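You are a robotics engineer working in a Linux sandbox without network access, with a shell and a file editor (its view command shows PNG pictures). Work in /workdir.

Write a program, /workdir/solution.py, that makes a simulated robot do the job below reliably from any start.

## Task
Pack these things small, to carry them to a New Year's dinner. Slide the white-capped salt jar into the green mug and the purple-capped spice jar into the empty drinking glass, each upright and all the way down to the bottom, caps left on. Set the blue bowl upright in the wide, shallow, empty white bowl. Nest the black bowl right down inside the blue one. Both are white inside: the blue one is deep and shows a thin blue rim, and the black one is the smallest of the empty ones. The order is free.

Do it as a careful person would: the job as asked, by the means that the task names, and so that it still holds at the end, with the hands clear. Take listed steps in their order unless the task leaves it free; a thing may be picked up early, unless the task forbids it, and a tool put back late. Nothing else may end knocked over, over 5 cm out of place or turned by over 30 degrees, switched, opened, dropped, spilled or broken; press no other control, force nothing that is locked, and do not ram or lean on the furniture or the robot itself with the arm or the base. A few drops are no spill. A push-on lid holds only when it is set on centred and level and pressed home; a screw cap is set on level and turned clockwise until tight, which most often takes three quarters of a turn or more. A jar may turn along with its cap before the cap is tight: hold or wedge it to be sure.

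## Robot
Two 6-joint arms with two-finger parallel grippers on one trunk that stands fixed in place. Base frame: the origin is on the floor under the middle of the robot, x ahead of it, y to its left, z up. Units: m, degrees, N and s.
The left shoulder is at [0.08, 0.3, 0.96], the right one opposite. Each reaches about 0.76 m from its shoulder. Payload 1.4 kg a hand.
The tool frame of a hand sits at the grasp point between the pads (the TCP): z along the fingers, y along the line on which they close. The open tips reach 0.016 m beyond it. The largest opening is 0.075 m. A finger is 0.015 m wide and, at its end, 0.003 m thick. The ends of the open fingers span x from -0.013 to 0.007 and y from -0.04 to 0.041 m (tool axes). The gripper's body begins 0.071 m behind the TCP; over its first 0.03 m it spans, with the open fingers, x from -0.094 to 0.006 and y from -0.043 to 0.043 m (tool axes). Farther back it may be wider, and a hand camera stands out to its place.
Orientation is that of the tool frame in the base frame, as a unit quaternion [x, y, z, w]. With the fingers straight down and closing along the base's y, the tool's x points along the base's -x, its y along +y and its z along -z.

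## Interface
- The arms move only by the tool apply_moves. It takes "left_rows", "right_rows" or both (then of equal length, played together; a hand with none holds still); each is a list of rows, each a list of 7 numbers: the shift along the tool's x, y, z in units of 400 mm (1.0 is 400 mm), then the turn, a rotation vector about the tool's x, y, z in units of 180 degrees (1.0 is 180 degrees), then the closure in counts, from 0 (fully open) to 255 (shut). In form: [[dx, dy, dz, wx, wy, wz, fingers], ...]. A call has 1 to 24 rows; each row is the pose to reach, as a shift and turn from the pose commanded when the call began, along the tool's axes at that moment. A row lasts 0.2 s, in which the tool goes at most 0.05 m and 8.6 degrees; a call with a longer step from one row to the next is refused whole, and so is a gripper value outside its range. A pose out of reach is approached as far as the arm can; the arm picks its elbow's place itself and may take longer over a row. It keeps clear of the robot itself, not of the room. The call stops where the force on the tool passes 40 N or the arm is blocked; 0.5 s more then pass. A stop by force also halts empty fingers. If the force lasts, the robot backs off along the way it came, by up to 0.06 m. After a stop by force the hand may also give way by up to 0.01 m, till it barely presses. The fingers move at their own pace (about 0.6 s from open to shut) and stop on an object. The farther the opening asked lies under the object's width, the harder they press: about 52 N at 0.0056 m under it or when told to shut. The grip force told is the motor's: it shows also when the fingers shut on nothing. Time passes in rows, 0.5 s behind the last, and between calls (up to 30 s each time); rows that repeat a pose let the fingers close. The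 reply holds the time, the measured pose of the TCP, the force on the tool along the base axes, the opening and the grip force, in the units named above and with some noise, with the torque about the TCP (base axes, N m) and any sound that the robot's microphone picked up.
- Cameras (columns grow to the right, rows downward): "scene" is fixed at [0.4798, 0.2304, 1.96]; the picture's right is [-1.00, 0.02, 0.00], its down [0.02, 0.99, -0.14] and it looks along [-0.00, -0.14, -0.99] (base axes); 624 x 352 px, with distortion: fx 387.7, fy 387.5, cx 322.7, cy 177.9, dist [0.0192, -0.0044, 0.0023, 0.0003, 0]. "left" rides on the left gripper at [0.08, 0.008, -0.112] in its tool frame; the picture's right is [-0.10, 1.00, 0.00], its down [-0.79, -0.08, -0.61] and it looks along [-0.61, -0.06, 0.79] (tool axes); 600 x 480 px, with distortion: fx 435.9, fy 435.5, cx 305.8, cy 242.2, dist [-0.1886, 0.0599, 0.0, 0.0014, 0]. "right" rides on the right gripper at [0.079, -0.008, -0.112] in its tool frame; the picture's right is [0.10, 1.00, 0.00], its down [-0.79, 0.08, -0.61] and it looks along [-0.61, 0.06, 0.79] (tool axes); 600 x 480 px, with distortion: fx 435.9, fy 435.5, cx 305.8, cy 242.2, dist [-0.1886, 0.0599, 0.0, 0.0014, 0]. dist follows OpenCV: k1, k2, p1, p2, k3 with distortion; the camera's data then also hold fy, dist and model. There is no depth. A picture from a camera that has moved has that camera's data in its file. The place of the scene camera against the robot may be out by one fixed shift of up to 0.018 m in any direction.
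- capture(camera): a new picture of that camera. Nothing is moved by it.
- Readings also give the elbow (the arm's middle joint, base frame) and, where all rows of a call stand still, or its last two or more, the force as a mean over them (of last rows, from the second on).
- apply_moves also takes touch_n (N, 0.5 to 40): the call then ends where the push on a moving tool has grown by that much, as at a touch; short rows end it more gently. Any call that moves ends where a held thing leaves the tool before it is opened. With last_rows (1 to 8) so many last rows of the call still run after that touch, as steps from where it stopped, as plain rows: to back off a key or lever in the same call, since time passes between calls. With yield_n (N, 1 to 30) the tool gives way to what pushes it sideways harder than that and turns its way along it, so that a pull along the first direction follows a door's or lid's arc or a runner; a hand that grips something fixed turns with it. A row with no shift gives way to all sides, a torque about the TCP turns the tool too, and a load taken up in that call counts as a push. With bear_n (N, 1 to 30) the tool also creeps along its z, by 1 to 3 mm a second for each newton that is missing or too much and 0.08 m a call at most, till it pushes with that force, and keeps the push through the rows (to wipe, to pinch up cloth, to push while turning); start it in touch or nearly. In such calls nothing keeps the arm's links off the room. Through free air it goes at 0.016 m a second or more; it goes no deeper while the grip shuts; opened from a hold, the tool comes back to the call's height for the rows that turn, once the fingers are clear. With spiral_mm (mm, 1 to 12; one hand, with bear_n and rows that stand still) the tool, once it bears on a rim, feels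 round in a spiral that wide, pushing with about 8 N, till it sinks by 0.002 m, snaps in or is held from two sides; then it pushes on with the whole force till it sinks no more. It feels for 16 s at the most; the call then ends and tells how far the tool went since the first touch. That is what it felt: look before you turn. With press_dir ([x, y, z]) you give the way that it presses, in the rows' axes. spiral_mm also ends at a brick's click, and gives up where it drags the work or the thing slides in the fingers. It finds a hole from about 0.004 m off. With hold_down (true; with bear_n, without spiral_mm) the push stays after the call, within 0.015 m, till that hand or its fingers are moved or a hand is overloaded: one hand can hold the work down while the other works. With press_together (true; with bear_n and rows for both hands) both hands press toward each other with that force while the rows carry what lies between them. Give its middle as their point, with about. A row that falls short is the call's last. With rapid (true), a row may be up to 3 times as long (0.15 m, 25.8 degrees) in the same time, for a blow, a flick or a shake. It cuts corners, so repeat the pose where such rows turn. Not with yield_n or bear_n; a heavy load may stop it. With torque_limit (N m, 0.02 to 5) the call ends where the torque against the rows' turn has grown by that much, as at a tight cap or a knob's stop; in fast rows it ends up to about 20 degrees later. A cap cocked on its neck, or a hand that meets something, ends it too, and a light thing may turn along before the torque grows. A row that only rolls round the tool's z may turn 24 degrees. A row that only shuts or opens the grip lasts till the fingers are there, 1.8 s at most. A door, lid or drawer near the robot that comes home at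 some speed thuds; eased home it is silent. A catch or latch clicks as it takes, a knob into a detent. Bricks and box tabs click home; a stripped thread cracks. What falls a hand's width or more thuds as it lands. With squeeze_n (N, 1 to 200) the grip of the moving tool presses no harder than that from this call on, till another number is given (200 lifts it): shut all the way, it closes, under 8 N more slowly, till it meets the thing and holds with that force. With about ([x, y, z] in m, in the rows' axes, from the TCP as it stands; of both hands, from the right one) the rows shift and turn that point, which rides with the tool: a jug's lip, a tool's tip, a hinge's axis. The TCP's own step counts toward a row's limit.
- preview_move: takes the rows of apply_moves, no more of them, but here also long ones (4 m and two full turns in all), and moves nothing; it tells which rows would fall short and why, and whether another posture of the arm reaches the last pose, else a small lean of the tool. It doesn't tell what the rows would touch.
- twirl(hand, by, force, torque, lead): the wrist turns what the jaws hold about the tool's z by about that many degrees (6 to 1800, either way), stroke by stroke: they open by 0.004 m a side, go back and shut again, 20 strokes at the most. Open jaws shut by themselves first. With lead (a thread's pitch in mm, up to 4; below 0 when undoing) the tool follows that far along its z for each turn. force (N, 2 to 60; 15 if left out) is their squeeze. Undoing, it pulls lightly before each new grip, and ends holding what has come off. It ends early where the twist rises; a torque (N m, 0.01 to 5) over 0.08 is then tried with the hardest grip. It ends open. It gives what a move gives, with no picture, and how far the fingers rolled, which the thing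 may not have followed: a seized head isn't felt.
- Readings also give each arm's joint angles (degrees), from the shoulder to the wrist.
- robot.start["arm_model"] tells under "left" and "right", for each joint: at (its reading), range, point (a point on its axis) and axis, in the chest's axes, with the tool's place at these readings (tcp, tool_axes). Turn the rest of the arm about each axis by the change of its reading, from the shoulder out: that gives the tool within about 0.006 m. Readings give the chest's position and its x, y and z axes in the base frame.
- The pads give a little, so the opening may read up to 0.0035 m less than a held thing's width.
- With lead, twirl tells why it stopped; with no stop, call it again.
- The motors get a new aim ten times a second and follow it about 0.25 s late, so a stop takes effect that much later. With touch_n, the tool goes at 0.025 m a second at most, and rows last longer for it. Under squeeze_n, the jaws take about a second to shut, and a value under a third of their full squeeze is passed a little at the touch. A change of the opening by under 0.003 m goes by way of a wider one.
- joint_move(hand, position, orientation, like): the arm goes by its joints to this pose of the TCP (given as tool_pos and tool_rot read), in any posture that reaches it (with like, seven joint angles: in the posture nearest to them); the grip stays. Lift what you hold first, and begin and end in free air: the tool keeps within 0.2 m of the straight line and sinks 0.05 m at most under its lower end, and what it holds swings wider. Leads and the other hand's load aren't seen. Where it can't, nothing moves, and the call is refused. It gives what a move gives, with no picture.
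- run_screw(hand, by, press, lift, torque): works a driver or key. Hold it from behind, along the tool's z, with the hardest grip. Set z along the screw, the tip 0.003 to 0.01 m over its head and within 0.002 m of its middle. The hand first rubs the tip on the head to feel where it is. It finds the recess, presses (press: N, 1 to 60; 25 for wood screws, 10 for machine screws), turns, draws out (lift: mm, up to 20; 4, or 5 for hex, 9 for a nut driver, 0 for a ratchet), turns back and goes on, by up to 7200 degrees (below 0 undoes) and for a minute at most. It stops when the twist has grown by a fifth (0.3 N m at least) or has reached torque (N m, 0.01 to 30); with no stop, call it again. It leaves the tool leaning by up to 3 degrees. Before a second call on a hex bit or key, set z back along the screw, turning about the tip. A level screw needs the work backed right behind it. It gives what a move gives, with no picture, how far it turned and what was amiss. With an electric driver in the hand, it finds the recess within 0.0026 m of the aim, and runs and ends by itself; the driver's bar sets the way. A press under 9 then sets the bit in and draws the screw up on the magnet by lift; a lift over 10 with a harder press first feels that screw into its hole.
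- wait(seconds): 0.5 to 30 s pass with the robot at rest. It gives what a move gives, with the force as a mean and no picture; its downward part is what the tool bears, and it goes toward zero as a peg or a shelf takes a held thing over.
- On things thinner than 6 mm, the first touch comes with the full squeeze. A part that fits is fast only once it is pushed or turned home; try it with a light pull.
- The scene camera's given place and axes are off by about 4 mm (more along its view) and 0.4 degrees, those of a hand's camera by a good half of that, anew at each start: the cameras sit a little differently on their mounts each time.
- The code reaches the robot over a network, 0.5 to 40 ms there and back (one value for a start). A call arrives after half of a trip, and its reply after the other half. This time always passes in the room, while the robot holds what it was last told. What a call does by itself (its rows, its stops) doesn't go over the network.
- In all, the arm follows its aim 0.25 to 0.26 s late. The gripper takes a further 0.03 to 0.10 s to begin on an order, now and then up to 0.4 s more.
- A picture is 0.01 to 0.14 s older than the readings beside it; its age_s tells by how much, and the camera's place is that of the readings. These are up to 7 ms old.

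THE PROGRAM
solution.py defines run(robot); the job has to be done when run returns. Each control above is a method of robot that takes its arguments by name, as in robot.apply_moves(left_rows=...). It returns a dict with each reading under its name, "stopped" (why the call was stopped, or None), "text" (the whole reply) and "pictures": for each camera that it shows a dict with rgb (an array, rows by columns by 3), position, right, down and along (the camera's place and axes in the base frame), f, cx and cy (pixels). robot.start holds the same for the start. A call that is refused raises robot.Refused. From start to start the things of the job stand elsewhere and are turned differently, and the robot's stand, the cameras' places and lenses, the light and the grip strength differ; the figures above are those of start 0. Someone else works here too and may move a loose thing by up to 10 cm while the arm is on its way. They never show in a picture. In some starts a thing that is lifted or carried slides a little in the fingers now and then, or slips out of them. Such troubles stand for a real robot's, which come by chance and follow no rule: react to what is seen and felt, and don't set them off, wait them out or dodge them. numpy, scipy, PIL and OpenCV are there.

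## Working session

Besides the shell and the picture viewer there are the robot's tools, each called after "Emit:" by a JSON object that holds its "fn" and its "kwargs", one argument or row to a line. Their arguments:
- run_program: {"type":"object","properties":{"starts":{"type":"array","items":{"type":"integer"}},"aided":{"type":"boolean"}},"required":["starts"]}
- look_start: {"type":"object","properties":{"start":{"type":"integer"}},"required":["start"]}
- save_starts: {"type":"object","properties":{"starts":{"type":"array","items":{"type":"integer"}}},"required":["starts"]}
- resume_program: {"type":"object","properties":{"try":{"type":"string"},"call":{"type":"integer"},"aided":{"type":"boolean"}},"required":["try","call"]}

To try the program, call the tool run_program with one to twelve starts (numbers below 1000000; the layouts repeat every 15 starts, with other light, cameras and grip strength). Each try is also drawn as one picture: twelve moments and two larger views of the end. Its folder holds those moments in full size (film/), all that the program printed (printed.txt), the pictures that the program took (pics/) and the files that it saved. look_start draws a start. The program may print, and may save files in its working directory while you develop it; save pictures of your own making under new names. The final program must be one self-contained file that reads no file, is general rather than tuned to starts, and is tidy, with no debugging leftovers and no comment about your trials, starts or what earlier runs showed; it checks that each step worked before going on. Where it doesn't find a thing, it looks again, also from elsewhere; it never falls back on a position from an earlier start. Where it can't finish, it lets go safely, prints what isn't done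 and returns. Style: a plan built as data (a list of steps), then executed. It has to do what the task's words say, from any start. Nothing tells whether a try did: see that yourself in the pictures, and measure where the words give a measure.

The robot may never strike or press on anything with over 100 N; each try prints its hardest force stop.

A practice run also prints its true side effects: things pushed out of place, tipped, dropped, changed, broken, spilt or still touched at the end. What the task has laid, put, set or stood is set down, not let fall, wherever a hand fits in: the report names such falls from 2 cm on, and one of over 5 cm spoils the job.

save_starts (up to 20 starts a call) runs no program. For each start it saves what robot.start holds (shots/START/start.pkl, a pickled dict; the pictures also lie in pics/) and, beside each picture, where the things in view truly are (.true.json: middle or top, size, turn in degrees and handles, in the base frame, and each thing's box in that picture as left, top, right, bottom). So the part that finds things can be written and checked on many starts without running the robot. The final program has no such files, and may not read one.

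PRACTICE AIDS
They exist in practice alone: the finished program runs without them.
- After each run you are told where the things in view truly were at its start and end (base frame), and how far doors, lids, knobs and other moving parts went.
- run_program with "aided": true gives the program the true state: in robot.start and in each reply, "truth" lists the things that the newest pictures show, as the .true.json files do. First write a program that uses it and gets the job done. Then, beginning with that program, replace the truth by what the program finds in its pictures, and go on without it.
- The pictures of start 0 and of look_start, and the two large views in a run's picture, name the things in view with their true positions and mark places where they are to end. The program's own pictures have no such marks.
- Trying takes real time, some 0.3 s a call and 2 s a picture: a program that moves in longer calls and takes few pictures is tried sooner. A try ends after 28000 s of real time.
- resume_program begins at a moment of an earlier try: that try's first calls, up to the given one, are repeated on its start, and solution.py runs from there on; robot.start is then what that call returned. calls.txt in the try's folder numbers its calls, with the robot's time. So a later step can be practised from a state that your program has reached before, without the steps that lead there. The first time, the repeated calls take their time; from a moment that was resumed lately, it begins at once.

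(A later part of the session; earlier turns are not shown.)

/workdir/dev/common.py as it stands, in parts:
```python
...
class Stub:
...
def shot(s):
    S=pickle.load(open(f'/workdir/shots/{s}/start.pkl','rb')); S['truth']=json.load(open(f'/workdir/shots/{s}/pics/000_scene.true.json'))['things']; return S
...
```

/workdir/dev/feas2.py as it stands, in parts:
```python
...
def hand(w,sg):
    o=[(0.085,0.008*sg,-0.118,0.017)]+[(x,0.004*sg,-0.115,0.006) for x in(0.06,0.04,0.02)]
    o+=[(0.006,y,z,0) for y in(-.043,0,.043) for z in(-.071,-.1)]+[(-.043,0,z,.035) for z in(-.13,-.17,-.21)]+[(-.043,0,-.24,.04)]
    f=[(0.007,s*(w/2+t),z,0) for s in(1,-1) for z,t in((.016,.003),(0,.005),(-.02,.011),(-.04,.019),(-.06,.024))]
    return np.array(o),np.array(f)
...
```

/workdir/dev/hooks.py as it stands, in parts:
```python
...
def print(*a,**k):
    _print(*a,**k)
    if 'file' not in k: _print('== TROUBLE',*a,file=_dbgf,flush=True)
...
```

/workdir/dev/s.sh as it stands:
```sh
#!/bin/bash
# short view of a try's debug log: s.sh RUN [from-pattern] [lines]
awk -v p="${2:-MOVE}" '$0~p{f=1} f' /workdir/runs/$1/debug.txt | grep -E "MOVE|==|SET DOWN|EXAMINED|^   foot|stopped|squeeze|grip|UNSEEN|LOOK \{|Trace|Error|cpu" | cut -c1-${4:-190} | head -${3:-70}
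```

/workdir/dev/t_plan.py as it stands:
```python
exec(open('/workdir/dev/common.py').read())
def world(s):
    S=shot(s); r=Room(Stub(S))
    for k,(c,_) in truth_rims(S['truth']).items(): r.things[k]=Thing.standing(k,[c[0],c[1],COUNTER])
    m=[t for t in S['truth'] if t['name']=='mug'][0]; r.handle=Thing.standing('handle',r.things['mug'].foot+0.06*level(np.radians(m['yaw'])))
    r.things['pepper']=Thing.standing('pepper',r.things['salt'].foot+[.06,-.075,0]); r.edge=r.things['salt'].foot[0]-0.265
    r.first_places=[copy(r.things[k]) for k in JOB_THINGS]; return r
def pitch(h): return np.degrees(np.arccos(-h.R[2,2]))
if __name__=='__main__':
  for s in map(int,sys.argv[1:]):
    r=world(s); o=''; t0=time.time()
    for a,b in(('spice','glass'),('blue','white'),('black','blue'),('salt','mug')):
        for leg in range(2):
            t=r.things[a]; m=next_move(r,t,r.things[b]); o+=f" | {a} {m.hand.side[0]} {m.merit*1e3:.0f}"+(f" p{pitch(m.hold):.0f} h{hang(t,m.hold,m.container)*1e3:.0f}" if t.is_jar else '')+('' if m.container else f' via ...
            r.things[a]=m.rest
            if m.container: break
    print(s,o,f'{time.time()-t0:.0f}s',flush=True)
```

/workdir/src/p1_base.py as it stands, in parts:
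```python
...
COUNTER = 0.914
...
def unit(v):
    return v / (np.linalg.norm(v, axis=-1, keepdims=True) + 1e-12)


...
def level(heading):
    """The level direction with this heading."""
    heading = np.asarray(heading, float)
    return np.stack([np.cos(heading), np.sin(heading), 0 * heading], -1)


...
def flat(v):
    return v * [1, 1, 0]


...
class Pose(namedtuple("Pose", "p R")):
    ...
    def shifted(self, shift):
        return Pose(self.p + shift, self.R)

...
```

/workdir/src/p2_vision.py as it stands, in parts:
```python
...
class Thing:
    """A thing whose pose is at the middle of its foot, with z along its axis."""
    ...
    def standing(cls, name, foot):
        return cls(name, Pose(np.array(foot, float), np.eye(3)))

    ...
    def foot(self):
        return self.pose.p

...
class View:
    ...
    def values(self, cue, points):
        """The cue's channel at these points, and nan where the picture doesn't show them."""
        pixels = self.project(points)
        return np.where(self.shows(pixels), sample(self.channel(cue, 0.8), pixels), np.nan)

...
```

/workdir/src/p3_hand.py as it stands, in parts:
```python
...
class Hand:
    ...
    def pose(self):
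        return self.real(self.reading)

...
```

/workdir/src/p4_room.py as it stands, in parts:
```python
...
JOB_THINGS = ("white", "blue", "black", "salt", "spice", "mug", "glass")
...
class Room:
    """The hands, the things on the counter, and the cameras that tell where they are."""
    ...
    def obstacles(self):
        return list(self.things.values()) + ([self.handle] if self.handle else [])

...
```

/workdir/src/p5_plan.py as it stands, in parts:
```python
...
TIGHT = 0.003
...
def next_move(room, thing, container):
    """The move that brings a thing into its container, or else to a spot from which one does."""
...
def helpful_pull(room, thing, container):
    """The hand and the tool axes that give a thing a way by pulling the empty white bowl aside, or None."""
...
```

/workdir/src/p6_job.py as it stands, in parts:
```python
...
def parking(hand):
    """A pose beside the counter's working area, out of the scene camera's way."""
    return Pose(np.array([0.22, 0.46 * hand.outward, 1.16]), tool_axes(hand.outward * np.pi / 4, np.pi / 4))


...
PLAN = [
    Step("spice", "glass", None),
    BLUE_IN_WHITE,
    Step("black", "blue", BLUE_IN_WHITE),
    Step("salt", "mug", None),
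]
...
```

```bash
cd /workdir; for r in 112 114; do echo "--- $r"; grep -A1 "^EXAMINED" runs/022_start$r/debug.txt | grep foot | tail -2 | cut -c1-200; done; for r in 118 149 113; do echo "--- $r"; bash dev/s.sh 022_start$r MOVE 90 190 | grep -v "squeeze\|== let_go\|== place\|== pick\|^EXAMINED\|^LOOK  UNSEEN\|== seek" | tail -32; done; python3 -c "
import cv2,numpy as np,glob
ims=[]
for r in (112,114):
    fs=sorted(glob.glob(f'runs/022_start{r}/look*f.jpg'))[-2:]; ims+=[cv2.imread(f) for f in fs]
cv2.imwrite('view/a.png',np.vstack([np.hstack(ims[:2]),np.hstack(ims[2:])]))
"
```

```text
--- 112
   foot black  (array([467.4, 165. , 937.7]), 'tilt', 0.2, 'in', 'blue', ['74/76', '145/207'])
   foot salt  (array([697.1,  27.9, 921.1]), 'tilt', 0.0, 'in', 'mug', ['27/27', '50/50'])
--- 114
   foot black  (array([528.1, -49.1, 939.3]), 'tilt', 0.4, 'in', 'blue', ['94/94', '206/206'])
   foot salt  (array([ 736.5, -101.2,  920.7]), 'tilt', 0.0, 'in', 'mug', ['27/27', '50/50'])
--- 118
MOVE spice ('left', 'merit', 23, 'pitch', 69, 'glass', array([0.65, 0.29, 0.93]), array([0., 0., 1.]))
LOOK   hand [ 0.5  0.1 -0.3] grip [-2.5 -1.1 -0.7] [-1.4 -0.1 -1.1] score 0.99 
LOOK   hand [0. 0. 0.] grip [0. 0. 0.] [-0.  0. -0.] score 0.90 
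LOOK   hand [0. 0. 0.] grip [0. 0. 0.] [-0.  0. -0.] score 0.89 
    SET DOWN [-0.8  0.3  1.9] [0.3 0.5 0.2] sag [ 0.1  0.   1.1 -1.   0.  -0. ] foot [652.6 289.2 924.3] tilt 0.6 true None
   foot spice  (array([649.2, 289.2, 924.4]), 'tilt', 0.0, 'in', 'glass', ['21/33', '76/111'])
MOVE blue ('right', 'merit', 25, 'pitch', 31, 'white', array([0.54, 0.06, 0.92]), array([0., 0., 1.]))
LOOK   hand [-0.6  0.4 -1.6] grip [ 0.7 -8.5 -0.4] [4.1 3.2 2. ] score 0.63 
LOOK   hand [-0.  -1.3 -0.8] grip [-1.2 -3.  -2.8] [ 0.8 -0.2 -0.2] score 0.56 
LOOK   hand [-1.9  1.4  0.4] grip [ 5.3  0.5 -0.8] [0.6 0.2 0.1] score 0.64 
LOOK   hand [-0.7  0.4  0.2] grip [ 0. -0.  0.] [ 0. -0.  0.] score 0.63 
    SET DOWN [3.1 0.3 1.3] [-0.4 -0.8  0.5] sag [ 0.2  0.2 -0.  -0.  -0.1 -0.5] foot [534.3  62.2 921.9] tilt 0.9 true None
   foot blue  (array([541.6,  59.6, 921.5]), 'tilt', 0.3, 'in', 'white', ['90/155', '190/200'])
MOVE black ('left', 'merit', 25, 'pitch', 9, 'blue', array([0.54, 0.06, 0.94]), array([0., 0., 1.]))
LOOK   hand [-0.3 -0.  -0.9] grip [  9.4 -12.6   0.4] [ 5.2  0.3 -5.2] score 0.75 
LOOK   hand [0.1 0.6 0.7] grip [-1.1 -2.3  0.2] [ 0.3 -0.2 -0.4] score 0.71 
LOOK   hand [-0.7 -1.8 -0. ] grip [-1.  -1.1  1.1] [0.  0.1 0. ] score 0.72 
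    SET DOWN [0.4 3.7 0.8] [1.3 0.7 0.1] sag [-0.4  0.1  1.5 -1.2  0.5 -0.1] foot [540.6  54.  937.6] tilt 1.5 true None
   foot black  (array([540.6,  59.3, 937.9]), 'tilt', 0.2, 'in', 'blue', ['106/123', '142/207'])
MOVE salt ('right', 'merit', 13, 'pitch', 72, 'mug', array([ 0.75, -0.09,  0.92]), array([0., 0., 1.]))
LOOK   hand [-0.4  0.3 -1.3] grip [-0.3  0.5 -0.4] [0.7 0.1 0.1] score 0.96 
LOOK   hand [-0.1  0.4  1.7] grip [-0.  0.  0.] [-0. -0. -0.] score 0.97 
LOOK   hand [0. 0. 0.] grip [0. 0. 0.] [ 0. -0. -0.] score 0.96 
    SET DOWN [-2.5  0.3  1.6] [-0.9  1.6 -0.1] sag [ 0.5  0.9 -0.7 -0.6  0.  -0.8] foot [759.4 -92.6 935.4] tilt 5.8 true None
   foot salt  (array([764.4, -89.9, 919.7]), 'tilt', 0.0, 'in', 'mug', ['27/27', '42/42'])
cpu 52.29969232
--- 149
LOOK   hand [-0.1  0.5 -1.3] grip [ 0.  0. -0.] [ 0.  0. -0.] score 0.96 
  #99 l n8 t159 d[-51.35  48.73 -46.98] p[ 721.6  109.4 1090.7] F[-0.7, 0.0, -0.5] w0.0 g38.9  stopped in row 8 (left hand): the held thing left the tool; the commanded pose is now the measu
== TROUBLE left arm: the spice jar has slipped out
   foot spice  (array([733.7, 104. , 912.7]), 'tilt', 0.0, 'in', None, ['26/26', '57/111'])
MOVE spice ('left', 'merit', 4, 'pitch', 66, 'glass', array([0.69, 0.19, 0.93]), array([0., 0., 1.]))
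== TROUBLE the left hand has no room
   foot spice  (array([732.6, 101.4, 913. ]), 'tilt', 0.0, 'in', None, ['17/26', '64/111'])
MOVE spice ('left', 'merit', 5, 'pitch', 66, 'glass', array([0.69, 0.19, 0.93]), array([0., 0., 1.]))
LOOK   hand [-0.9  1.4 -0.6] grip [-1.5 -0.8 -0.8] [-1.4  0.1 -1. ] score 0.97 
LOOK   hand [-0.4 -1.3  0.2] grip [0. 0. 0.] [ 0.  0. -0.] score 0.99 
    SET DOWN [-0.2  1.7  2.7] [-0.3 -0.2 -0.3] sag [-0.1  1.4 -1.6  0.4 -0.1 -0.2] foot [687.2 193.7 924.5] tilt 0.3 true None
   foot spice  (array([683.9, 198.9, 925.6]), 'tilt', 0.0, 'in', 'glass', ['26/26', '73/110'])
MOVE blue ('right', 'merit', 25, 'pitch', 31, 'white', array([ 0.55, -0.01,  0.92]), array([0., 0., 1.]))
LOOK   hand [-0.5  0.7 -1.2] grip [-1.6 -3.9  0.3] [2.8 1.  0.6] score 0.62 
LOOK   hand [-0.1 -1.  -1.6] grip [-3.6  0.1  1.9] [ 0.1 -0.5 -0.4] score 0.64 
LOOK   hand [ 0.1 -0.3  0.9] grip [0. 0. 0.] [ 0.  0. -0.] score 0.64 
    SET DOWN [1.4 0.1 5.2] [-0.2  0.3 -0. ] sag [ 0.4 -0.6  0.9 -0.5  0.1  0.4] foot [551.9  -6.6 919. ] tilt 0.3 true None
   foot blue  (array([550.4,  -4.4, 921. ]), 'tilt', 0.1, 'in', 'white', ['108/115', '200/204'])
MOVE black ('left', 'merit', 23, 'pitch', 9, 'blue', array([ 0.55, -0.  ,  0.94]), array([0., 0., 1.]))
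LOOK   hand [-1.   0.8 -0.7] grip [ 7.2 -9.7  0.9] [ 5.2 -0.7 -5.5] score 0.77 
LOOK   hand [ 1.2 -0.9 -1.2] grip [ 1.1 -1.   4.1] [ 0.5 -1.8 -1.3] score 0.68 
LOOK   hand [-0.  -0.5 -1.3] grip [0. 0. 0.] [-0. -0. -0.] score 0.76 
    SET DOWN [-1.6  1.4  2.7] [ 0.9 -0.5 -0.4] sag [ 0.4  1.2  0.5 -2.4 -0.9  0.2] foot [550.9  -7.1 934.9] tilt 1.0 true None
   foot black  (array([547.9,  -6.4, 941. ]), 'tilt', 0.2, 'in', 'blue', ['92/92', '206/206'])
MOVE salt ('right', 'merit', 4, 'pitch', 66, None, array([ 0.5 , -0.28,  0.91]), array([0., 0., 1.]))
LOOK   hand [ 0.8  0.5 -0.6] grip [-0.6 -1.   0. ] [ 0.5 -0.  -0.1] score 0.78 
LOOK   hand [-0.4  0.6  0.1] grip [-0.  0.  0.] [ 0. -0.  0.] score 0.81 
LOOK   hand [-0.2  0.6  0.6] grip [ 0.  0. -0.] [-0. -0. -0.] score 0.79 
    SET DOWN [ 1.7  1.3 -0.3] [ 0.   1.3 -0. ] sag [ 0.4 -1.   1.4 -0.9  0.1  0.9] foot [ 504.9 -284.9  914.4] tilt 1.3 true None
   foot salt  (array([ 507.1, -286.2,  915.2]), 'tilt', 0.1, 'in', None, ['26/26', '96/104'])
MOVE salt ('right', 'merit', 5, 'pitch', 84, 'mug', array([ 0.8 , -0.09,  0.92]), array([0., 0., 1.]))
LOOK   hand [-0.1 -0.2 -0.9] grip [-0. -0. -0.] [ 0. -0.  0.] score 0.97 
--- 113
   foot spice  (array([659.7, 361.5, 925.4]), 'tilt', 0.0, 'in', 'glass', ['27/27', '33/87'])
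MOVE blue ('right', 'merit', 25, 'pitch', 31, 'white', array([0.52, 0.05, 0.92]), array([0., 0., 1.]))
LOOK   hand [-0.3 -1.  -1.1] grip [ -3.6 -13.4   2.6] [7.4 1.9 1.2] score 0.66 
LOOK   hand [-0.1 -0.7 -0.6] grip [-0.  0.  0.] [-0. -0. -0.] score 0.66 
LOOK   hand [-1.2  1.  -0.2] grip [ 2.2 -2.1 -2.3] [ 0.9 -0.2 -0.2] score 0.69 
    SET DOWN [0.7 2.3 4.3] [-0.2 -0.   0. ] sag [ 0.   0.2  0.3 -0.2  0.1 -0.1] foot [524.   43.5 919.3] tilt 0.2 true None
   foot blue  (array([526.3,  44.6, 920.4]), 'tilt', 0.2, 'in', 'white', ['101/115', '173/200'])
MOVE black ('left', 'merit', 25, 'pitch', 9, 'blue', array([0.53, 0.04, 0.94]), array([0., 0., 1.]))
LOOK   hand [-0.   0.1 -1.7] grip [  7.7 -10.2   1.3] [ 5.1 -1.  -5.4] score 0.75 
  #182 l n13 t254 d[-106.48 -176.7   -61.7 ] p[ 518.8  166.9 1061. ] F[0.0, 0.5, -0.9] w0.0 g30.8  stopped in row 9 (left hand): the held thing left the tool; the commanded pose is now the m
== TROUBLE left arm: the black bowl has slipped out
   foot black  (array([511.7, 275.8, 911.4]), 'tilt', 0.2, 'in', None, ['87/89', '205/205'])
MOVE black ('left', 'merit', 25, 'pitch', 9, 'blue', array([0.53, 0.04, 0.94]), array([0., 0., 1.]))
LOOK   hand [-0.4  0.1 -1.6] grip [ 4.7 12.1  2.8] [-5.3 -0.8  5.5] score 0.67 
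LOOK   hand [-0.   0.6  0.4] grip [ 0.  0. -0.] [-0.  0. -0.] score 0.59 
LOOK   hand [ 0.2 -1.2 -1.5] grip [ 0. -0. -0.] [-0.  0. -0.] score 0.57 
    SET DOWN [-1.5 -1.7  3.4] [-0.   0.4 -0.5] sag [-0.2  0.1  0.4 -0.8 -0.1 -0.4] foot [528.4  46.3 934.7] tilt 0.4 true None
   foot black  (array([524.3,  44.4, 938.8]), 'tilt', 0.4, 'in', 'blue', ['90/90', '207/207'])
MOVE salt ('right', 'merit', 8, 'pitch', 57, None, array([ 0.46, -0.24,  0.91]), array([0., 0., 1.]))
== TROUBLE right arm: the salt jar has slipped out
   foot salt  (array([ 671.6, -187.9,  912.4]), 'tilt', 0.0, 'in', None, ['26/26', '96/103'])
MOVE salt ('right', 'merit', 8, 'pitch', 57, None, array([ 0.46, -0.24,  0.91]), array([0., 0., 1.]))
LOOK   hand [-0.2 -1.  -0.2] grip [ 0. -0.  0.] [-0.  0. -0.] score 0.91 
LOOK   hand [-0.6  0.7 -0.2] grip [0. 0. 0.] [ 0. -0. -0.] score 0.90 
LOOK   hand [-0.9 -0.4  0.2] grip [0. 0. 0.] [ 0. -0.  0.] score 0.89 
    SET DOWN [-1.2 -0.2  0.4] [-0.1  1.2 -0.3] sag [ 0.2 -0.6  1.  -0.9 -0.4  0. ] foot [ 458.8 -237.5  913.7] tilt 1.2 true None
   foot salt  (array([ 460.6, -237.6,  914.7]), 'tilt', 0.0, 'in', None, ['27/27', '97/104'])
MOVE salt ('left', 'merit', 8, 'pitch', 84, 'mug', array([0.75, 0.03, 0.92]), array([0., 0., 1.]))
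LOOK   hand [0. 0. 0.] grip [ 0.2 -1.5 -0.4] [-0.7  0.3 -0.2] score 0.94 
LOOK   hand [0. 0. 0.] grip [-0. -0.  0.] [-0. -0.  0.] score 0.78 
LOOK   hand [0. 0. 0.] grip [ 0.  0. -0.] [ 0.  0. -0.] score 0.80 
    SET DOWN [ 1.4 -1.2 -5.4] [1.1 4.8 0.2] sag [-0.2  1.7 -3.8  2.  -0.3  0.5] foot [758.4  25.7 945. ] tilt 6.9 true None
```

View /workdir/view/a.png

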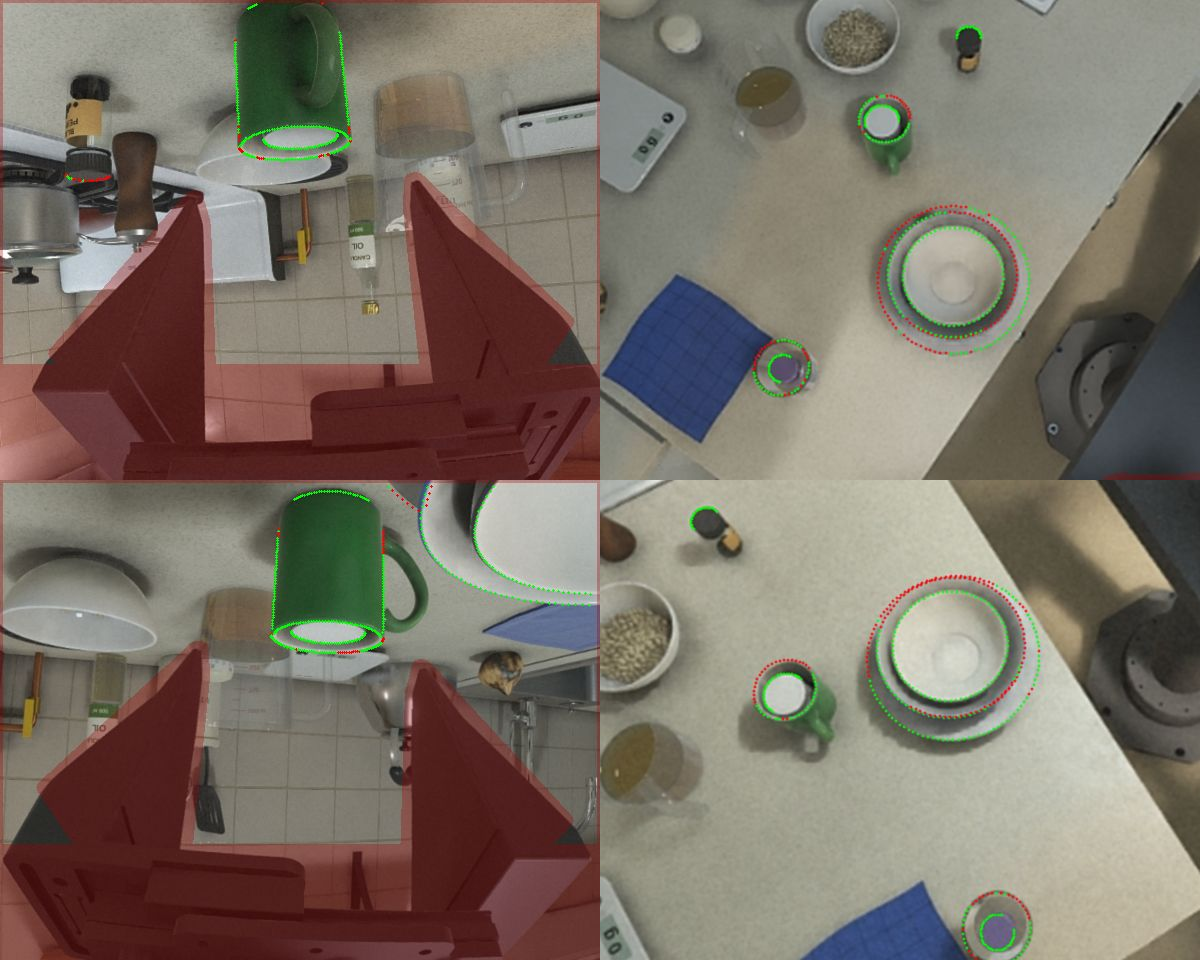

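```bash
cd /workdir && for d in runs/019_* runs/021_* runs/022_*; do [ -f $d/debug.txt ] && awk -v d=$(basename $d) '/^MOVE/{m=$0} /SET DOWN/{ if (m ~ /MOVE salt.*mug/) {match(m,/.(left|right)., .merit., [0-9]+, .pitch., [0-9]+/); s=$0; sub(/sag.*foot/,"foot",s); sub(/true.*/,"",s); print d, substr(m,RSTART,RLENGTH), s} }' $d/debug.txt; done | sed "s/'//g; s/  */ /g" | cut -c1-150; grep -v "^      " runs/022_start113/debug.txt | tail -32 | cut -c1-170
```

```text
019_start30 left, merit, 22, pitch, 78 SET DOWN [-4.6 0.6 0.5] [0.9 4.2 0. ] foot [718. 98.7 937.2] tilt 4.3 
019_start33 right, merit, 12, pitch, 84 SET DOWN [-3.3 1.2 -0.5] [-1.7 1.2 0.3] foot [740.2 13.5 935.9] tilt 2.1 
019_start35 left, merit, 9, pitch, 84 SET DOWN [-0.1 -1.3 -4.5] [-1.9 3.1 0.1] foot [741.7 117.8 940.5] tilt 3.6 
019_start36 left, merit, 18, pitch, 72 SET DOWN [-2.9 1.3 3.3] [0.1 0.4 0.1] foot [716.4 19.4 934.6] tilt 0.4 
019_start37 right, merit, 19, pitch, 72 SET DOWN [-2. 0.1 2.5] [-0.4 0.5 0.2] foot [698.9 14.4 938.5] tilt 4.6 
019_start38 left, merit, 8, pitch, 84 SET DOWN [-3.2 0.7 -3.8] [2.5 4.9 0.4] foot [759.3 17.9 945.5] tilt 7.5 
019_start39 right, merit, 18, pitch, 72 SET DOWN [-1.9 -0.6 0.9] [-0.4 1.1 0.3] foot [744.4 -83.3 936.3] tilt 5.2 
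019_start40 right, merit, 10, pitch, 75 SET DOWN [-1.6 -0.7 -1.5] [-0.1 1.2 0. ] foot [749. -79.4 942.8] tilt 3.2 
019_start41 left, merit, 19, pitch, 72 SET DOWN [-3.7 2.1 0.5] [ 1. 1.9 -0.2] foot [741.9 71.2 935.6] tilt 4.2 
021_start102 right, merit, 12, pitch, 84 SET DOWN [-1.8 -2.1 0.2] [-2. 3. -0.9] foot [754.7 -43.3 942.3] tilt 3.6 
021_start103 right, merit, 13, pitch, 72 SET DOWN [-2.8 -0.5 1.8] [-0.8 1.6 -0.2] foot [761.5 -96.5 936.2] tilt 5.8 
021_start104 right, merit, 5, pitch, 84 SET DOWN [-3.6 -0.3 -0.7] [ 0.1 -0.2 -0.2] foot [805.2 -96.5 939.5] tilt 3.8 
021_start105 left, merit, 22, pitch, 78 SET DOWN [-5.3 2.7 3.6] [0.2 2.3 0.2] foot [723.8 93.7 936. ] tilt 2.3 
021_start106 right, merit, 13, pitch, 84 SET DOWN [-1.4 0.5 0.4] [-0.1 0.6 0. ] foot [727.5 28.9 942.7] tilt 0.6 
021_start107 right, merit, 21, pitch, 72 SET DOWN [-3.4 -1.9 3.1] [-0.7 1.6 -0.2] foot [ 734.1 -144.5 934.7] tilt 1.7 
021_start108 right, merit, 13, pitch, 84 SET DOWN [-1.2 -4.1 0.7] [-2.5 3.1 -0.1] foot [740.9 18.4 942.6] tilt 4.0 
021_start110 left, merit, 5, pitch, 78 SET DOWN [-2.2 2.1 -7.1] [0.9 1.7 0.9] foot [752.2 106.4 944. ] tilt 5.8 
021_start111 left, merit, 19, pitch, 72 SET DOWN [-1. -0.2 5.1] [-0.2 -0.9 0.3] foot [707.5 24.7 937.1] tilt 0.9 
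022_start112 right, merit, 20, pitch, 72 SET DOWN [-1.7 -3.4 1.9] [-0.9 1.1 -0.2] foot [698.1 28.3 937.1] tilt 3.4 
022_start113 left, merit, 8, pitch, 84 SET DOWN [ 1.4 -1.2 -5.4] [1.1 4.8 0.2] foot [758.4 25.7 945. ] tilt 6.9 
022_start114 right, merit, 18, pitch, 72 SET DOWN [-2.2 -1.9 1. ] [-0.8 0.8 -0.5] foot [737.9 -99.6 935.2] tilt 5.0 
022_start115 right, merit, 10, pitch, 75 SET DOWN [-2.1 -1.5 -0.8] [-0.9 0.6 -0.2] foot [747.7 -64.1 941.2] tilt 2.9 
022_start116 left, merit, 18, pitch, 72 SET DOWN [-2.6 -0.1 5.2] [-0.1 0.5 -0. ] foot [735.4 77.4 931.9] tilt 2.5 
022_start117 right, merit, 12, pitch, 84 SET DOWN [-4.3 0.4 1.3] [-3.4 4.6 -0.7] foot [763.3 -42.3 940.1] tilt 5.7 
022_start118 right, merit, 13, pitch, 72 SET DOWN [-2.5 0.3 1.6] [-0.9 1.6 -0.1] foot [759.4 -92.6 935.4] tilt 5.8 
022_start119 right, merit, 5, pitch, 84 SET DOWN [-3.5 -1.4 -1.3] [-0. 0.2 -0. ] foot [798.7 -95.6 939. ] tilt 0.2 
022_start134 right, merit, 5, pitch, 84 SET DOWN [-0.7 0.2 -1.4] [-0.1 0.2 0.2] foot [803.4 -90. 941. ] tilt 4.2 
022_start149 right, merit, 5, pitch, 84 SET DOWN [-1.2 -1. -0.7] [-0.1 0.3 0.1] foot [805.6 -90.9 940.3] tilt 4.4 
  #350 l n8 t491 d[ 52.12  89.57 -17.33] p[ 725.3   36.1 1124.6] F[-9.6, 1.8, -2.1] w51.2 g45.5   
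  #351 l n4 t492 d[17.8  -4.36  2.89] p[ 729.    33.1 1106.1] F[-10.1, 3.0, -3.3] w51.2 g45.3   
    settled [0.4 0.2 2.8] [-0.1 -0.2  0.1] sag [-0.2  1.9 -5.6 -1.1 -0.1 -0.6]
LOOK   hand [0. 0. 0.] grip [ 0.  0. -0.] [ 0.  0. -0.] score 0.80 
  #354 l n4 t495 d[14.24 -0.66  0.37] p[ 731.5   32.5 1096.8] F[-6.1, 2.2, -1.2] w51.2 g45.3   
  #355 l n5 t496 d[18.5  -2.47  0.27] p[ 734.    31.2 1077.3] F[-14.1, 3.9, -3.1] w51.2 g45.6   
  #356 l n4 t497 d[14.57 -0.87  0.86] p[ 736.1   30.9 1061.2] F[-9.4, 2.2, -3.0] w51.2 g45.3   
  #357 l n4 t499 d[15.78 -0.46  1.96] p[ 738.3   29.  1044.1] F[-18.1, 5.2, -3.0] w51.2 g45.6   
  #358 l n5 t500 d[16.44  0.22  2.56] p[ 742.5   29.3 1029.9] F[-16.3, 5.4, -2.2] w51.2 g45.2   
  #359 l n11 t503 d[42.48 -7.23 -2.53] p[ 742.9   29.  1021. ] F[3.5, -0.6, 2.4] w51.2 g45.8   
  #360 l n5 t504 d[-12.16   2.05  -1.34] p[ 741.6   29.2 1022.3] F[4.9, -2.3, -0.2] w51.2 g45.1   
    SET DOWN [ 1.4 -1.2 -5.4] [1.1 4.8 0.2] sag [-0.2  1.7 -3.8  2.  -0.3  0.5] foot [758.4  25.7 945. ] tilt 6.9 true None
== let_go 
  #361 l n2 t506 d[0. 0. 0.] p[ 742.1   30.1 1023. ] F[3.2, -0.9, 1.5] w60.1 g0.1   
  #362 l n12 t508 d[-92.69   8.34 -13.92] p[ 731.1   35.2 1089.1] F[7.9, -2.2, 0.0] w60.1 g0.0   
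  #363 l n4 t510 d[-18.92  -4.2    2.62] p[ 727.9   31.3 1105.6] F[11.6, -4.5, 0.6] w60.1 g0.1   
    settled [1.1 1.8 0.5] [ 0.1 -0.3  0.6] sag [-0.2  0.8 -3.7 -0.5 -0.3 -0.7]
  #364 l n2 t511 d[0. 0. 0.] p[ 727.6   31.3 1108.3] F[8.0, -1.8, 0.8] w74.9 g0.1   
  #365 l n2 t512 d[0. 0. 0.] p[ 727.5   31.3 1108.3] F[8.5, -3.3, 1.1] w74.9 g0.0   
  #366 l n23 t517 d[-157.77  -43.41 -643.91] p[ 221.9  457.2 1189.9] F[3.1, -0.9, 4.3] w74.9 g0.1   
  #367 l n2 t518 d[0. 0. 0.] p[ 221.9  457.3 1189.9] F[1.1, -0.8, 2.8] w74.9 g0.0   
LOOK  UNSEEN {'salt'} 
== seek salt
  #370 l n16 t522 d[  49.27 -492.32   51.61] p[ 552.5  107.4 1090.5] F[-6.1, 2.9, -3.7] w74.9 g0.1   
  #371 l n2 t523 d[0. 0. 0.] p[ 552.5  107.4 1090.6] F[-6.8, 2.7, -3.0] w74.9 g0.1   
LOOK  UNSEEN {'salt'} hand [-0.5 -1.5 -0.8] 
EXAMINED 
   foot salt  (array([753.9,  25.2, 920.1]), 'tilt', 0.0, 'in', 'mug', ['26/26', '42/42'])
  #374 l n2 t528 d[0. 0. 0.] p[ 552.9  107.1 1090.9] F[-2.6, 1.5, -1.1] w74.9 g0.1   
  #375 l n16 t532 d[ 252.64  181.45 -386.85] p[ 220.4  458.  1175.5] F[1.5, -2.4, -0.2] w74.9 g0.1   
  #376 l n2 t532 d[0. 0. 0.] p[ 220.4  457.9 1175.5] F[1.3, -1.1, 1.2] w74.9 g0.1   
cpu 109.70104427
```

```bash
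cd /workdir && cat > dev/t_lay.py <<'E'
exec(open('/workdir/dev/t_plan.py').read().split("if __name__")[0])
for s in range(15):
    S=shot(s)
    try: r=world(s)
    except Exception as e:
        for s2 in (s+15,s+30,s+45,s+60):
            try: r=world(s2); S=shot(s2); break
            except Exception: pass
    o=r.things['salt'].foot-[.665,-.19,COUNTER]
    m=[t for t in S['truth'] if t['name']=='mug'][0]
    far=lambda k:min(np.linalg.norm((r.things[k].foot-h.chain.base)[:2]) for h in r.hands)
    print(f'{s:2d} stand {o[:2]}',' '.join(f"{k[:3]}({(r.things[k].foot-o)[0]:.3f},{(r.things[k].foot-o)[1]:+.3f})" for k in('mug','spice','glass','blue','white','black')),f"yaw {m['yaw']:.0f} far mug {far('mug'):.3f} spice {far('spice'):.3f}")
E
python3 dev/t_lay.py; for d in runs/019_* runs/021_* runs/022_*; do [ -f $d/debug.txt ] && echo "$(basename $d) $(grep '^MOVE' $d/debug.txt | sed -E "s/MOVE (...)[a-z]* \('(.)[a-z]*', 'merit', ([0-9-]+).*/\1-\2\3/" | tr '\n' ' ')"; done
```

```text
 0 stand [0.   0.05] mug(0.717,+0.051) spi(0.665,+0.181) gla(0.645,+0.287) blu(0.505,-0.218) whi(0.489,+0.036) bla(0.487,+0.307) yaw -161 far mug 0.686 spice 0.609
 1 stand [0.  0.1] mug(0.721,-0.074) spi(0.703,+0.142) gla(0.659,+0.407) blu(0.495,-0.176) whi(0.507,+0.068) bla(0.500,+0.372) yaw 47 far mug 0.715 spice 0.646
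 2 stand [ 0.  -0.1] mug(0.731,-0.050) spi(0.704,+0.231) gla(0.635,+0.368) blu(0.520,-0.270) whi(0.497,-0.001) bla(0.469,+0.315) yaw -159 far mug 0.687 spice 0.666
 3 stand [0. 0.] mug(0.726,+0.012) spi(0.679,+0.193) gla(0.641,+0.331) blu(0.473,-0.288) whi(0.506,+0.062) bla(0.493,+0.305) yaw -76 far mug 0.725 spice 0.628
 4 stand [0. 0.] mug(0.723,-0.031) spi(0.696,+0.172) gla(0.653,+0.272) blu(0.503,-0.210) whi(0.504,+0.050) bla(0.494,+0.395) yaw 20 far mug 0.716 spice 0.649
 5 stand [0.  0.1] mug(0.748,+0.014) spi(0.706,+0.138) gla(0.643,+0.328) blu(0.496,-0.232) whi(0.530,+0.060) bla(0.493,+0.278) yaw 98 far mug 0.712 spice 0.649
 6 stand [0.  0.1] mug(0.706,-0.077) spi(0.708,+0.146) gla(0.635,+0.295) blu(0.505,-0.259) whi(0.491,+0.087) bla(0.469,+0.325) yaw 7 far mug 0.703 spice 0.650
 7 stand [-0.05  0.1 ] mug(0.750,-0.077) spi(0.707,+0.109) gla(0.650,+0.310) blu(0.508,-0.229) whi(0.530,+0.060) bla(0.500,+0.364) yaw 136 far mug 0.697 spice 0.604
 8 stand [0. 0.] mug(0.745,+0.023) spi(0.694,+0.152) gla(0.653,+0.353) blu(0.472,-0.196) whi(0.519,+0.042) bla(0.496,+0.359) yaw -85 far mug 0.739 spice 0.651
 9 stand [ 0.  -0.1] mug(0.734,+0.007) spi(0.682,+0.227) gla(0.650,+0.384) blu(0.520,-0.219) whi(0.530,+0.060) bla(0.464,+0.319) yaw 101 far mug 0.706 spice 0.646
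10 stand [ 0.  -0.1] mug(0.747,+0.030) spi(0.682,+0.242) gla(0.631,+0.375) blu(0.501,-0.282) whi(0.502,+0.030) bla(0.480,+0.310) yaw -140 far mug 0.724 spice 0.642
11 stand [0.  0.1] mug(0.731,-0.024) spi(0.708,+0.096) gla(0.642,+0.310) blu(0.523,-0.184) whi(0.488,+0.096) bla(0.479,+0.379) yaw -11 far mug 0.708 spice 0.656
12 stand [ 0.  -0.1] mug(0.749,+0.049) spi(0.688,+0.172) gla(0.632,+0.299) blu(0.499,-0.218) whi(0.505,+0.035) bla(0.478,+0.309) yaw -144 far mug 0.732 spice 0.668
13 stand [0. 0.] mug(0.743,-0.098) spi(0.704,+0.123) gla(0.647,+0.286) blu(0.487,-0.228) whi(0.530,+0.060) bla(0.491,+0.342) yaw 79 far mug 0.712 spice 0.668
14 stand [ 0.05 -0.05] mug(0.746,-0.044) spi(0.708,+0.092) gla(0.635,+0.240) blu(0.491,-0.191) whi(0.530,+0.060) bla(0.486,+0.412) yaw 159 far mug 0.764 spice 0.744
019_start30 spi-l22 blu-r25 bla-l25 sal-r22 sal-l22 
019_start31 spi-l20 
019_start32 spi-l25 
019_start33 spi-l21 spi-l22 blu-r25 bla-l25 sal-r12 sal-r12 
019_start34 spi-l13 
019_start35 spi-l23 blu-l25 bla-l25 sal-r9 sal-l9 
019_start36 spi-l21 blu-l25 bla-l25 sal-l18 
019_start37 spi-l24 blu-l25 bla-l25 sal-r19 
019_start38 spi-l23 blu-r25 bla-l25 sal-r8 sal-l8 
019_start39 spi-l23 blu-r25 bla-l23 sal-r18 
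019_start40 spi-l24 blu-r25 bla-l23 sal-r14 sal-r10 
019_start41 spi-l22 blu-l25 bla-l25 bla-l25 sal-l19 
021_start102 spi-l19 blu-r25 bla-l23 sal-r12 sal-r12 sal-r12 
021_start103 spi-l23 blu-r25 bla-l25 sal-r13 
021_start104 MOVE spice None MOVE spice None spi-l6 spi-l1 blu-r25 bla-l23 sal-r5 sal-r5 spi-l2 spi-l2 
021_start105 spi-l22 blu-r25 blu-r25 bla-l25 sal-r22 sal-l22 
021_start106 spi-l21 blu-l25 bla-l25 sal-r13 sal-r13 
021_start107 spi-l25 blu-r25 bla-l23 sal-r21 
021_start108 spi-l22 blu-r25 bla-l25 sal-r12 sal-r13 
021_start109 spi-l13 
021_start110 spi-l22 blu-l25 bla-l25 bla-l25 bla-l24 sal-l5 sal-r8 sal-l5 
021_start111 spi-l21 blu-l25 bla-l25 bla-l25 sal-l19 
022_start112 spi-l24 blu-l25 bla-l25 sal-r20 
022_start113 spi-l23 blu-r25 bla-l25 bla-l25 sal-r8 sal-r8 sal-l8 
022_start114 spi-l22 blu-r25 bla-l23 sal-r18 
022_start115 spi-l24 blu-r25 bla-l23 sal-r10 
022_start116 spi-l22 blu-l25 bla-l25 bla-l25 sal-l18 
022_start117 spi-l19 blu-r25 bla-l23 sal-r12 sal-r12 
022_start118 spi-l23 blu-r25 bla-l25 sal-r13 
022_start119 MOVE spice None MOVE spice None spi-l6 spi-l6 spi-l6 spi-l7 blu-r25 bla-l24 sal-r5 sal-r5 
022_start134 MOVE spice None spi-l0 spi-l6 spi-l6 spi-l6 spi-l4 blu-r25 bla-l25 sal-r4 sal-r5 
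022_start149 MOVE spice None spi-l1 spi-l6 spi-l6 spi-l6 spi-l6 spi-l4 spi-l5 blu-r25 bla-l23 sal-r4 sal-r5 
```

```bash
cd /workdir && nproc && cat > dev/t_mc2.py <<'E'
import os; os.environ['OMP_NUM_THREADS']=os.environ['OPENBLAS_NUM_THREADS']='1'
exec(open('/workdir/dev/t_plan.py').read().split("if __name__")[0])
RANGE=dict(white=((.488,.53),(0,.1)),blue=((.47,.525),(-.29,-.175)),black=((.464,.5),(.275,.415)),glass=((.63,.66),(.24,.41)),spice=((.665,.71),(.09,.245)),mug=((.705,.75),(-.1,.05)))
def layout(seed,sx):
    g=np.random.default_rng(seed); r=Room(Stub(shot(0))); o=np.array([sx,g.choice([-.1,-.05,0,.05,.1]),0])
    r.things['salt']=Thing.standing('salt',o+[.665,-.19,COUNTER]); r.things['pepper']=Thing.standing('pepper',o+[.725,-.265,COUNTER]); r.edge=.4+sx
    for k,(X,Y) in RANGE.items():
        while True:
            t=Thing.standing(k,o+[g.uniform(*X),g.uniform(*Y),COUNTER])
            if k=='white' and g.random()<.33: t=Thing.standing(k,o+[.53,.06,COUNTER])
            if all(np.linalg.norm(t.foot-u.foot)>t.radius+u.radius+(.03 if k!='mug' else .045) for u in r.things.values()): break
        r.things[k]=t
    while True:
        r.handle=Thing.standing('handle',r.things['mug'].foot+.06*level(g.uniform(0,6.3)))
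        if all(np.linalg.norm(r.handle.foot-u.foot)>.03+u.radius for k,u in r.things.items() if k!='mug'): break
    r.first_places=[copy(r.things[k]) for k in JOB_THINGS]
    for h in r.hands: h.reading=parking(h)
    return r,o
def solve(r):
    done=set(); log=[]
    for step in PLAN*2:
        if step in done or (step.after and step.after not in done): continue
        for _ in range(4):
            t,c=r.things[step.thing],r.things[step.container]; m=next_move(r,t,c)
            if m.merit>=TIGHT:
                t.pose=m.rest.pose; log.append(f'{step.thing[:3]}-{m.hand.side[0]}{m.merit*1e3:.0f}')
                if m.container: done.add(step); break
            elif g:=helpful_pull(r,t,c):
                w=r.things['white']; w.pose=w.pose.shifted(-r.leeway*unit(flat(g[1][:,2]))); r.leeway=0; log.append('pull')
            else: log.append(f'{step.thing[:3]}-X{m.merit*1e3:.0f}'); break
    return len(done)==4,log
if __name__=='__main__':
    sx=float(sys.argv[1])
    for seed in range(int(sys.argv[2]),int(sys.argv[3])):
        r,o=layout(seed,sx); t0=time.time(); far=lambda k:min(np.linalg.norm((r.things[k].foot-h.chain.base)[:2]) for h in r.hands)
        head=f"{seed} y{o[1]:+.2f} mug {far('mug'):.3f} spice {far('spice'):.3f}"; ok,log=solve(r)
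        print('ok  ' if ok else 'FAIL',head,' '.join(log),f'{time.time()-t0:.0f}s',flush=True)
E
(python3 dev/t_mc2.py 0 0 60 > view/mc_a.txt 2>&1 &  python3 dev/t_mc2.py 0.05 100 140 > view/mc_b.txt 2>&1; wait); grep -c ok view/mc_a.txt; grep -v "^ok" view/mc_a.txt; sort -k5 -n view/mc_b.txt
```

```text
2
60
ok   107 y-0.10 mug 0.706 spice 0.720 spi-l15 blu-r25 bla-l23 sal-r20 1s
ok   116 y-0.05 mug 0.722 spice 0.707 spi-l6 blu-r25 bla-l23 sal-r14 1s
ok   108 y-0.10 mug 0.723 spice 0.715 spi-l17 blu-r25 bla-l14 sal-r12 1s
ok   114 y-0.10 mug 0.731 spice 0.723 spi-l8 blu-r25 bla-l23 sal-r12 1s
FAIL 101 y-0.05 mug 0.733 spice 0.708 spi-X0 blu-r25 bla-l23 sal-r12 spi-X0 1s
ok   117 y-0.10 mug 0.733 spice 0.741 spi-l8 blu-r25 bla-l23 sal-r9 sal-r9 22s
ok   120 y-0.05 mug 0.733 spice 0.682 spi-l22 blu-r25 bla-l23 sal-r12 1s
ok   136 y+0.10 mug 0.736 spice 0.684 spi-l22 blu-r25 bla-l25 sal-r6 sal-l6 24s
ok   139 y+0.00 mug 0.743 spice 0.663 spi-l8 blu-r25 bla-l23 sal-r12 sal-r12 8s
ok   123 y-0.10 mug 0.744 spice 0.731 spi-l8 blu-r25 bla-l23 sal-r12 sal-r12 9s
ok   135 y+0.00 mug 0.748 spice 0.705 spi-l9 blu-r25 bla-l25 sal-r11 sal-r11 8s
ok   113 y-0.05 mug 0.753 spice 0.709 spi-l21 blu-r25 bla-l23 sal-r7 sal-r7 15s
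ok   126 y-0.05 mug 0.753 spice 0.732 spi-l10 blu-r25 bla-l23 sal-r8 sal-r8 11s
ok   118 y-0.05 mug 0.756 spice 0.672 spi-l23 blu-r25 bla-l23 sal-r8 sal-r8 14s
ok   110 y+0.00 mug 0.758 spice 0.699 spi-l16 blu-r25 bla-l25 sal-r8 sal-r8 21s
ok   111 y+0.00 mug 0.758 spice 0.674 spi-l10 blu-r25 bla-l25 sal-r4 sal-l4 19s
ok   134 y+0.05 mug 0.758 spice 0.690 spi-l22 blu-r25 bla-l25 sal-r8 sal-r8 23s
ok   103 y+0.00 mug 0.759 spice 0.683 spi-l22 blu-r25 bla-l23 sal-r6 sal-l6 19s
ok   131 y+0.00 mug 0.760 spice 0.698 spi-l20 blu-r25 bla-l23 sal-r8 sal-r8 20s
ok   109 y+0.00 mug 0.761 spice 0.711 spi-l15 blu-r25 bla-l23 sal-r8 sal-r8 17s
ok   124 y+0.10 mug 0.761 spice 0.703 spi-l8 blu-l25 bla-l25 sal-r5 sal-l5 20s
FAIL 104 y+0.05 mug 0.763 spice 0.662 spi-l18 blu-l25 bla-l25 sal-X0 sal-X0 15s
ok   133 y+0.00 mug 0.763 spice 0.696 spi-l24 blu-r25 bla-l23 sal-r5 sal-r5 20s
ok   115 y+0.05 mug 0.765 spice 0.675 spi-l22 blu-r25 bla-l25 sal-r5 sal-r5 17s
ok   119 y+0.00 mug 0.766 spice 0.665 spi-l11 blu-r25 bla-l23 sal-r5 sal-r5 19s
FAIL 105 y-0.05 mug 0.770 spice 0.695 spi-l8 blu-r25 bla-l23 sal-X0 sal-X0 18s
FAIL 112 y-0.10 mug 0.770 spice 0.682 spi-l8 blu-r25 bla-l23 sal-X2 sal-X2 19s
FAIL 132 y+0.10 mug 0.770 spice 0.666 spi-l7 blu-l25 bla-l25 sal-X2 sal-X2 17s
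ok   121 y-0.05 mug 0.770 spice 0.724 spi-X3 blu-r25 bla-l24 sal-r4 sal-r4 spi-l3 22s
FAIL 106 y+0.00 mug 0.772 spice 0.712 spi-l18 blu-r25 bla-l23 sal-X3 sal-X3 17s
FAIL 128 y+0.05 mug 0.772 spice 0.702 spi-l22 blu-r25 bla-l25 sal-X0 sal-X0 11s
FAIL 138 y+0.05 mug 0.773 spice 0.672 spi-l22 blu-r25 bla-l25 sal-X2 sal-X2 12s
FAIL 122 y+0.10 mug 0.775 spice 0.656 spi-l8 blu-l25 bla-l25 sal-X0 sal-X0 15s
FAIL 102 y+0.00 mug 0.778 spice 0.701 spi-l7 blu-r25 bla-l23 sal-X0 sal-X0 17s
FAIL 125 y+0.00 mug 0.779 spice 0.671 spi-l8 blu-r25 bla-l23 sal-X0 sal-X0 10s
FAIL 137 y+0.00 mug 0.781 spice 0.698 spi-l16 blu-r25 bla-l25 sal-X0 sal-X0 16s
FAIL 127 y+0.00 mug 0.783 spice 0.720 spi-l11 blu-r25 bla-l25 sal-X0 sal-X0 13s
FAIL 100 y+0.05 mug 0.789 spice 0.686 spi-l15 blu-r25 bla-l25 sal-X0 sal-X0 15s
FAIL 130 y+0.05 mug 0.789 spice 0.699 spi-l9 blu-r25 bla-l25 sal-X0 sal-X0 14s
FAIL 129 y+0.00 mug 0.791 spice 0.666 spi-l8 blu-r25 bla-l25 sal-X0 sal-X0 17s
```

```bash
cd /workdir && cat > dev/t_mc3.py <<'E'
exec(open('/workdir/dev/t_mc2.py').read().split("\nif __name__=='__main__':\n    sx")[0])
for seed in range(int(sys.argv[1]),int(sys.argv[2])):
    r,o=layout(seed,0.0); g=np.random.default_rng(seed+999); name=('white','blue','black','mug','glass','spice','salt')[seed%7]; t=r.things[name]
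    for _ in range(200):
        d=g.uniform(.05,.1)*level(g.uniform(0,6.3)); n=Thing.standing(name,t.foot+d)
        if n.foot[0]>r.edge+t.shape.outline[0][0]+.01 and all(np.linalg.norm(n.foot-u.foot)>n.radius+u.radius+.015 for u in r.obstacles() if u is not t and not(name=='mug' and u is r.handle)) and min(np.linalg.norm((n.foot-h.chain.base)[:2]) for h in r.hands)<.765: break
    t.pose=n.pose
    if name=='mug': r.handle.pose=r.handle.pose.shifted(d)
    far=lambda k:min(np.linalg.norm((r.things[k].foot-h.chain.base)[:2]) for h in r.hands)
    head=f"{seed} {name} {(d[:2]*1e3).round()} far {far(name):.3f}"; ok,log=solve(r)
    print('ok  ' if ok else 'FAIL',head,' '.join(log),flush=True)
E
(timeout 570 python3 dev/t_mc3.py 0 105 > view/mc_a.txt 2>&1 &  timeout 570 python3 dev/t_mc3.py 105 210 > view/mc_b.txt 2>&1; wait); cat view/mc_a.txt view/mc_b.txt > view/mc.txt; grep -c "^ok" view/mc.txt; grep -v "^ok" view/mc.txt | sort -k3,3; grep "^ok.*pull" view/mc.txt
```

```text
197
FAIL 158 glass [ 49. -70.] far 0.646 spi-X0 blu-r25 bla-l25 sal-r23 spi-X0
FAIL 181 salt [ 93. -19.] far 0.712 spi-l24 blu-r25 bla-l25 sal-X0 sal-X0
FAIL 76 salt [ 88. -13.] far 0.700 spi-l9 blu-r25 bla-l25 sal-X2 sal-X2
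FAIL 40 spice [ 65. -55.] far 0.745 spi-X0 blu-r25 bla-l25 sal-r21 spi-X0
ok   191 black [ 64. -64.] far 0.533 pull spi-l4 blu-r25 bla-l23 sal-r12
```

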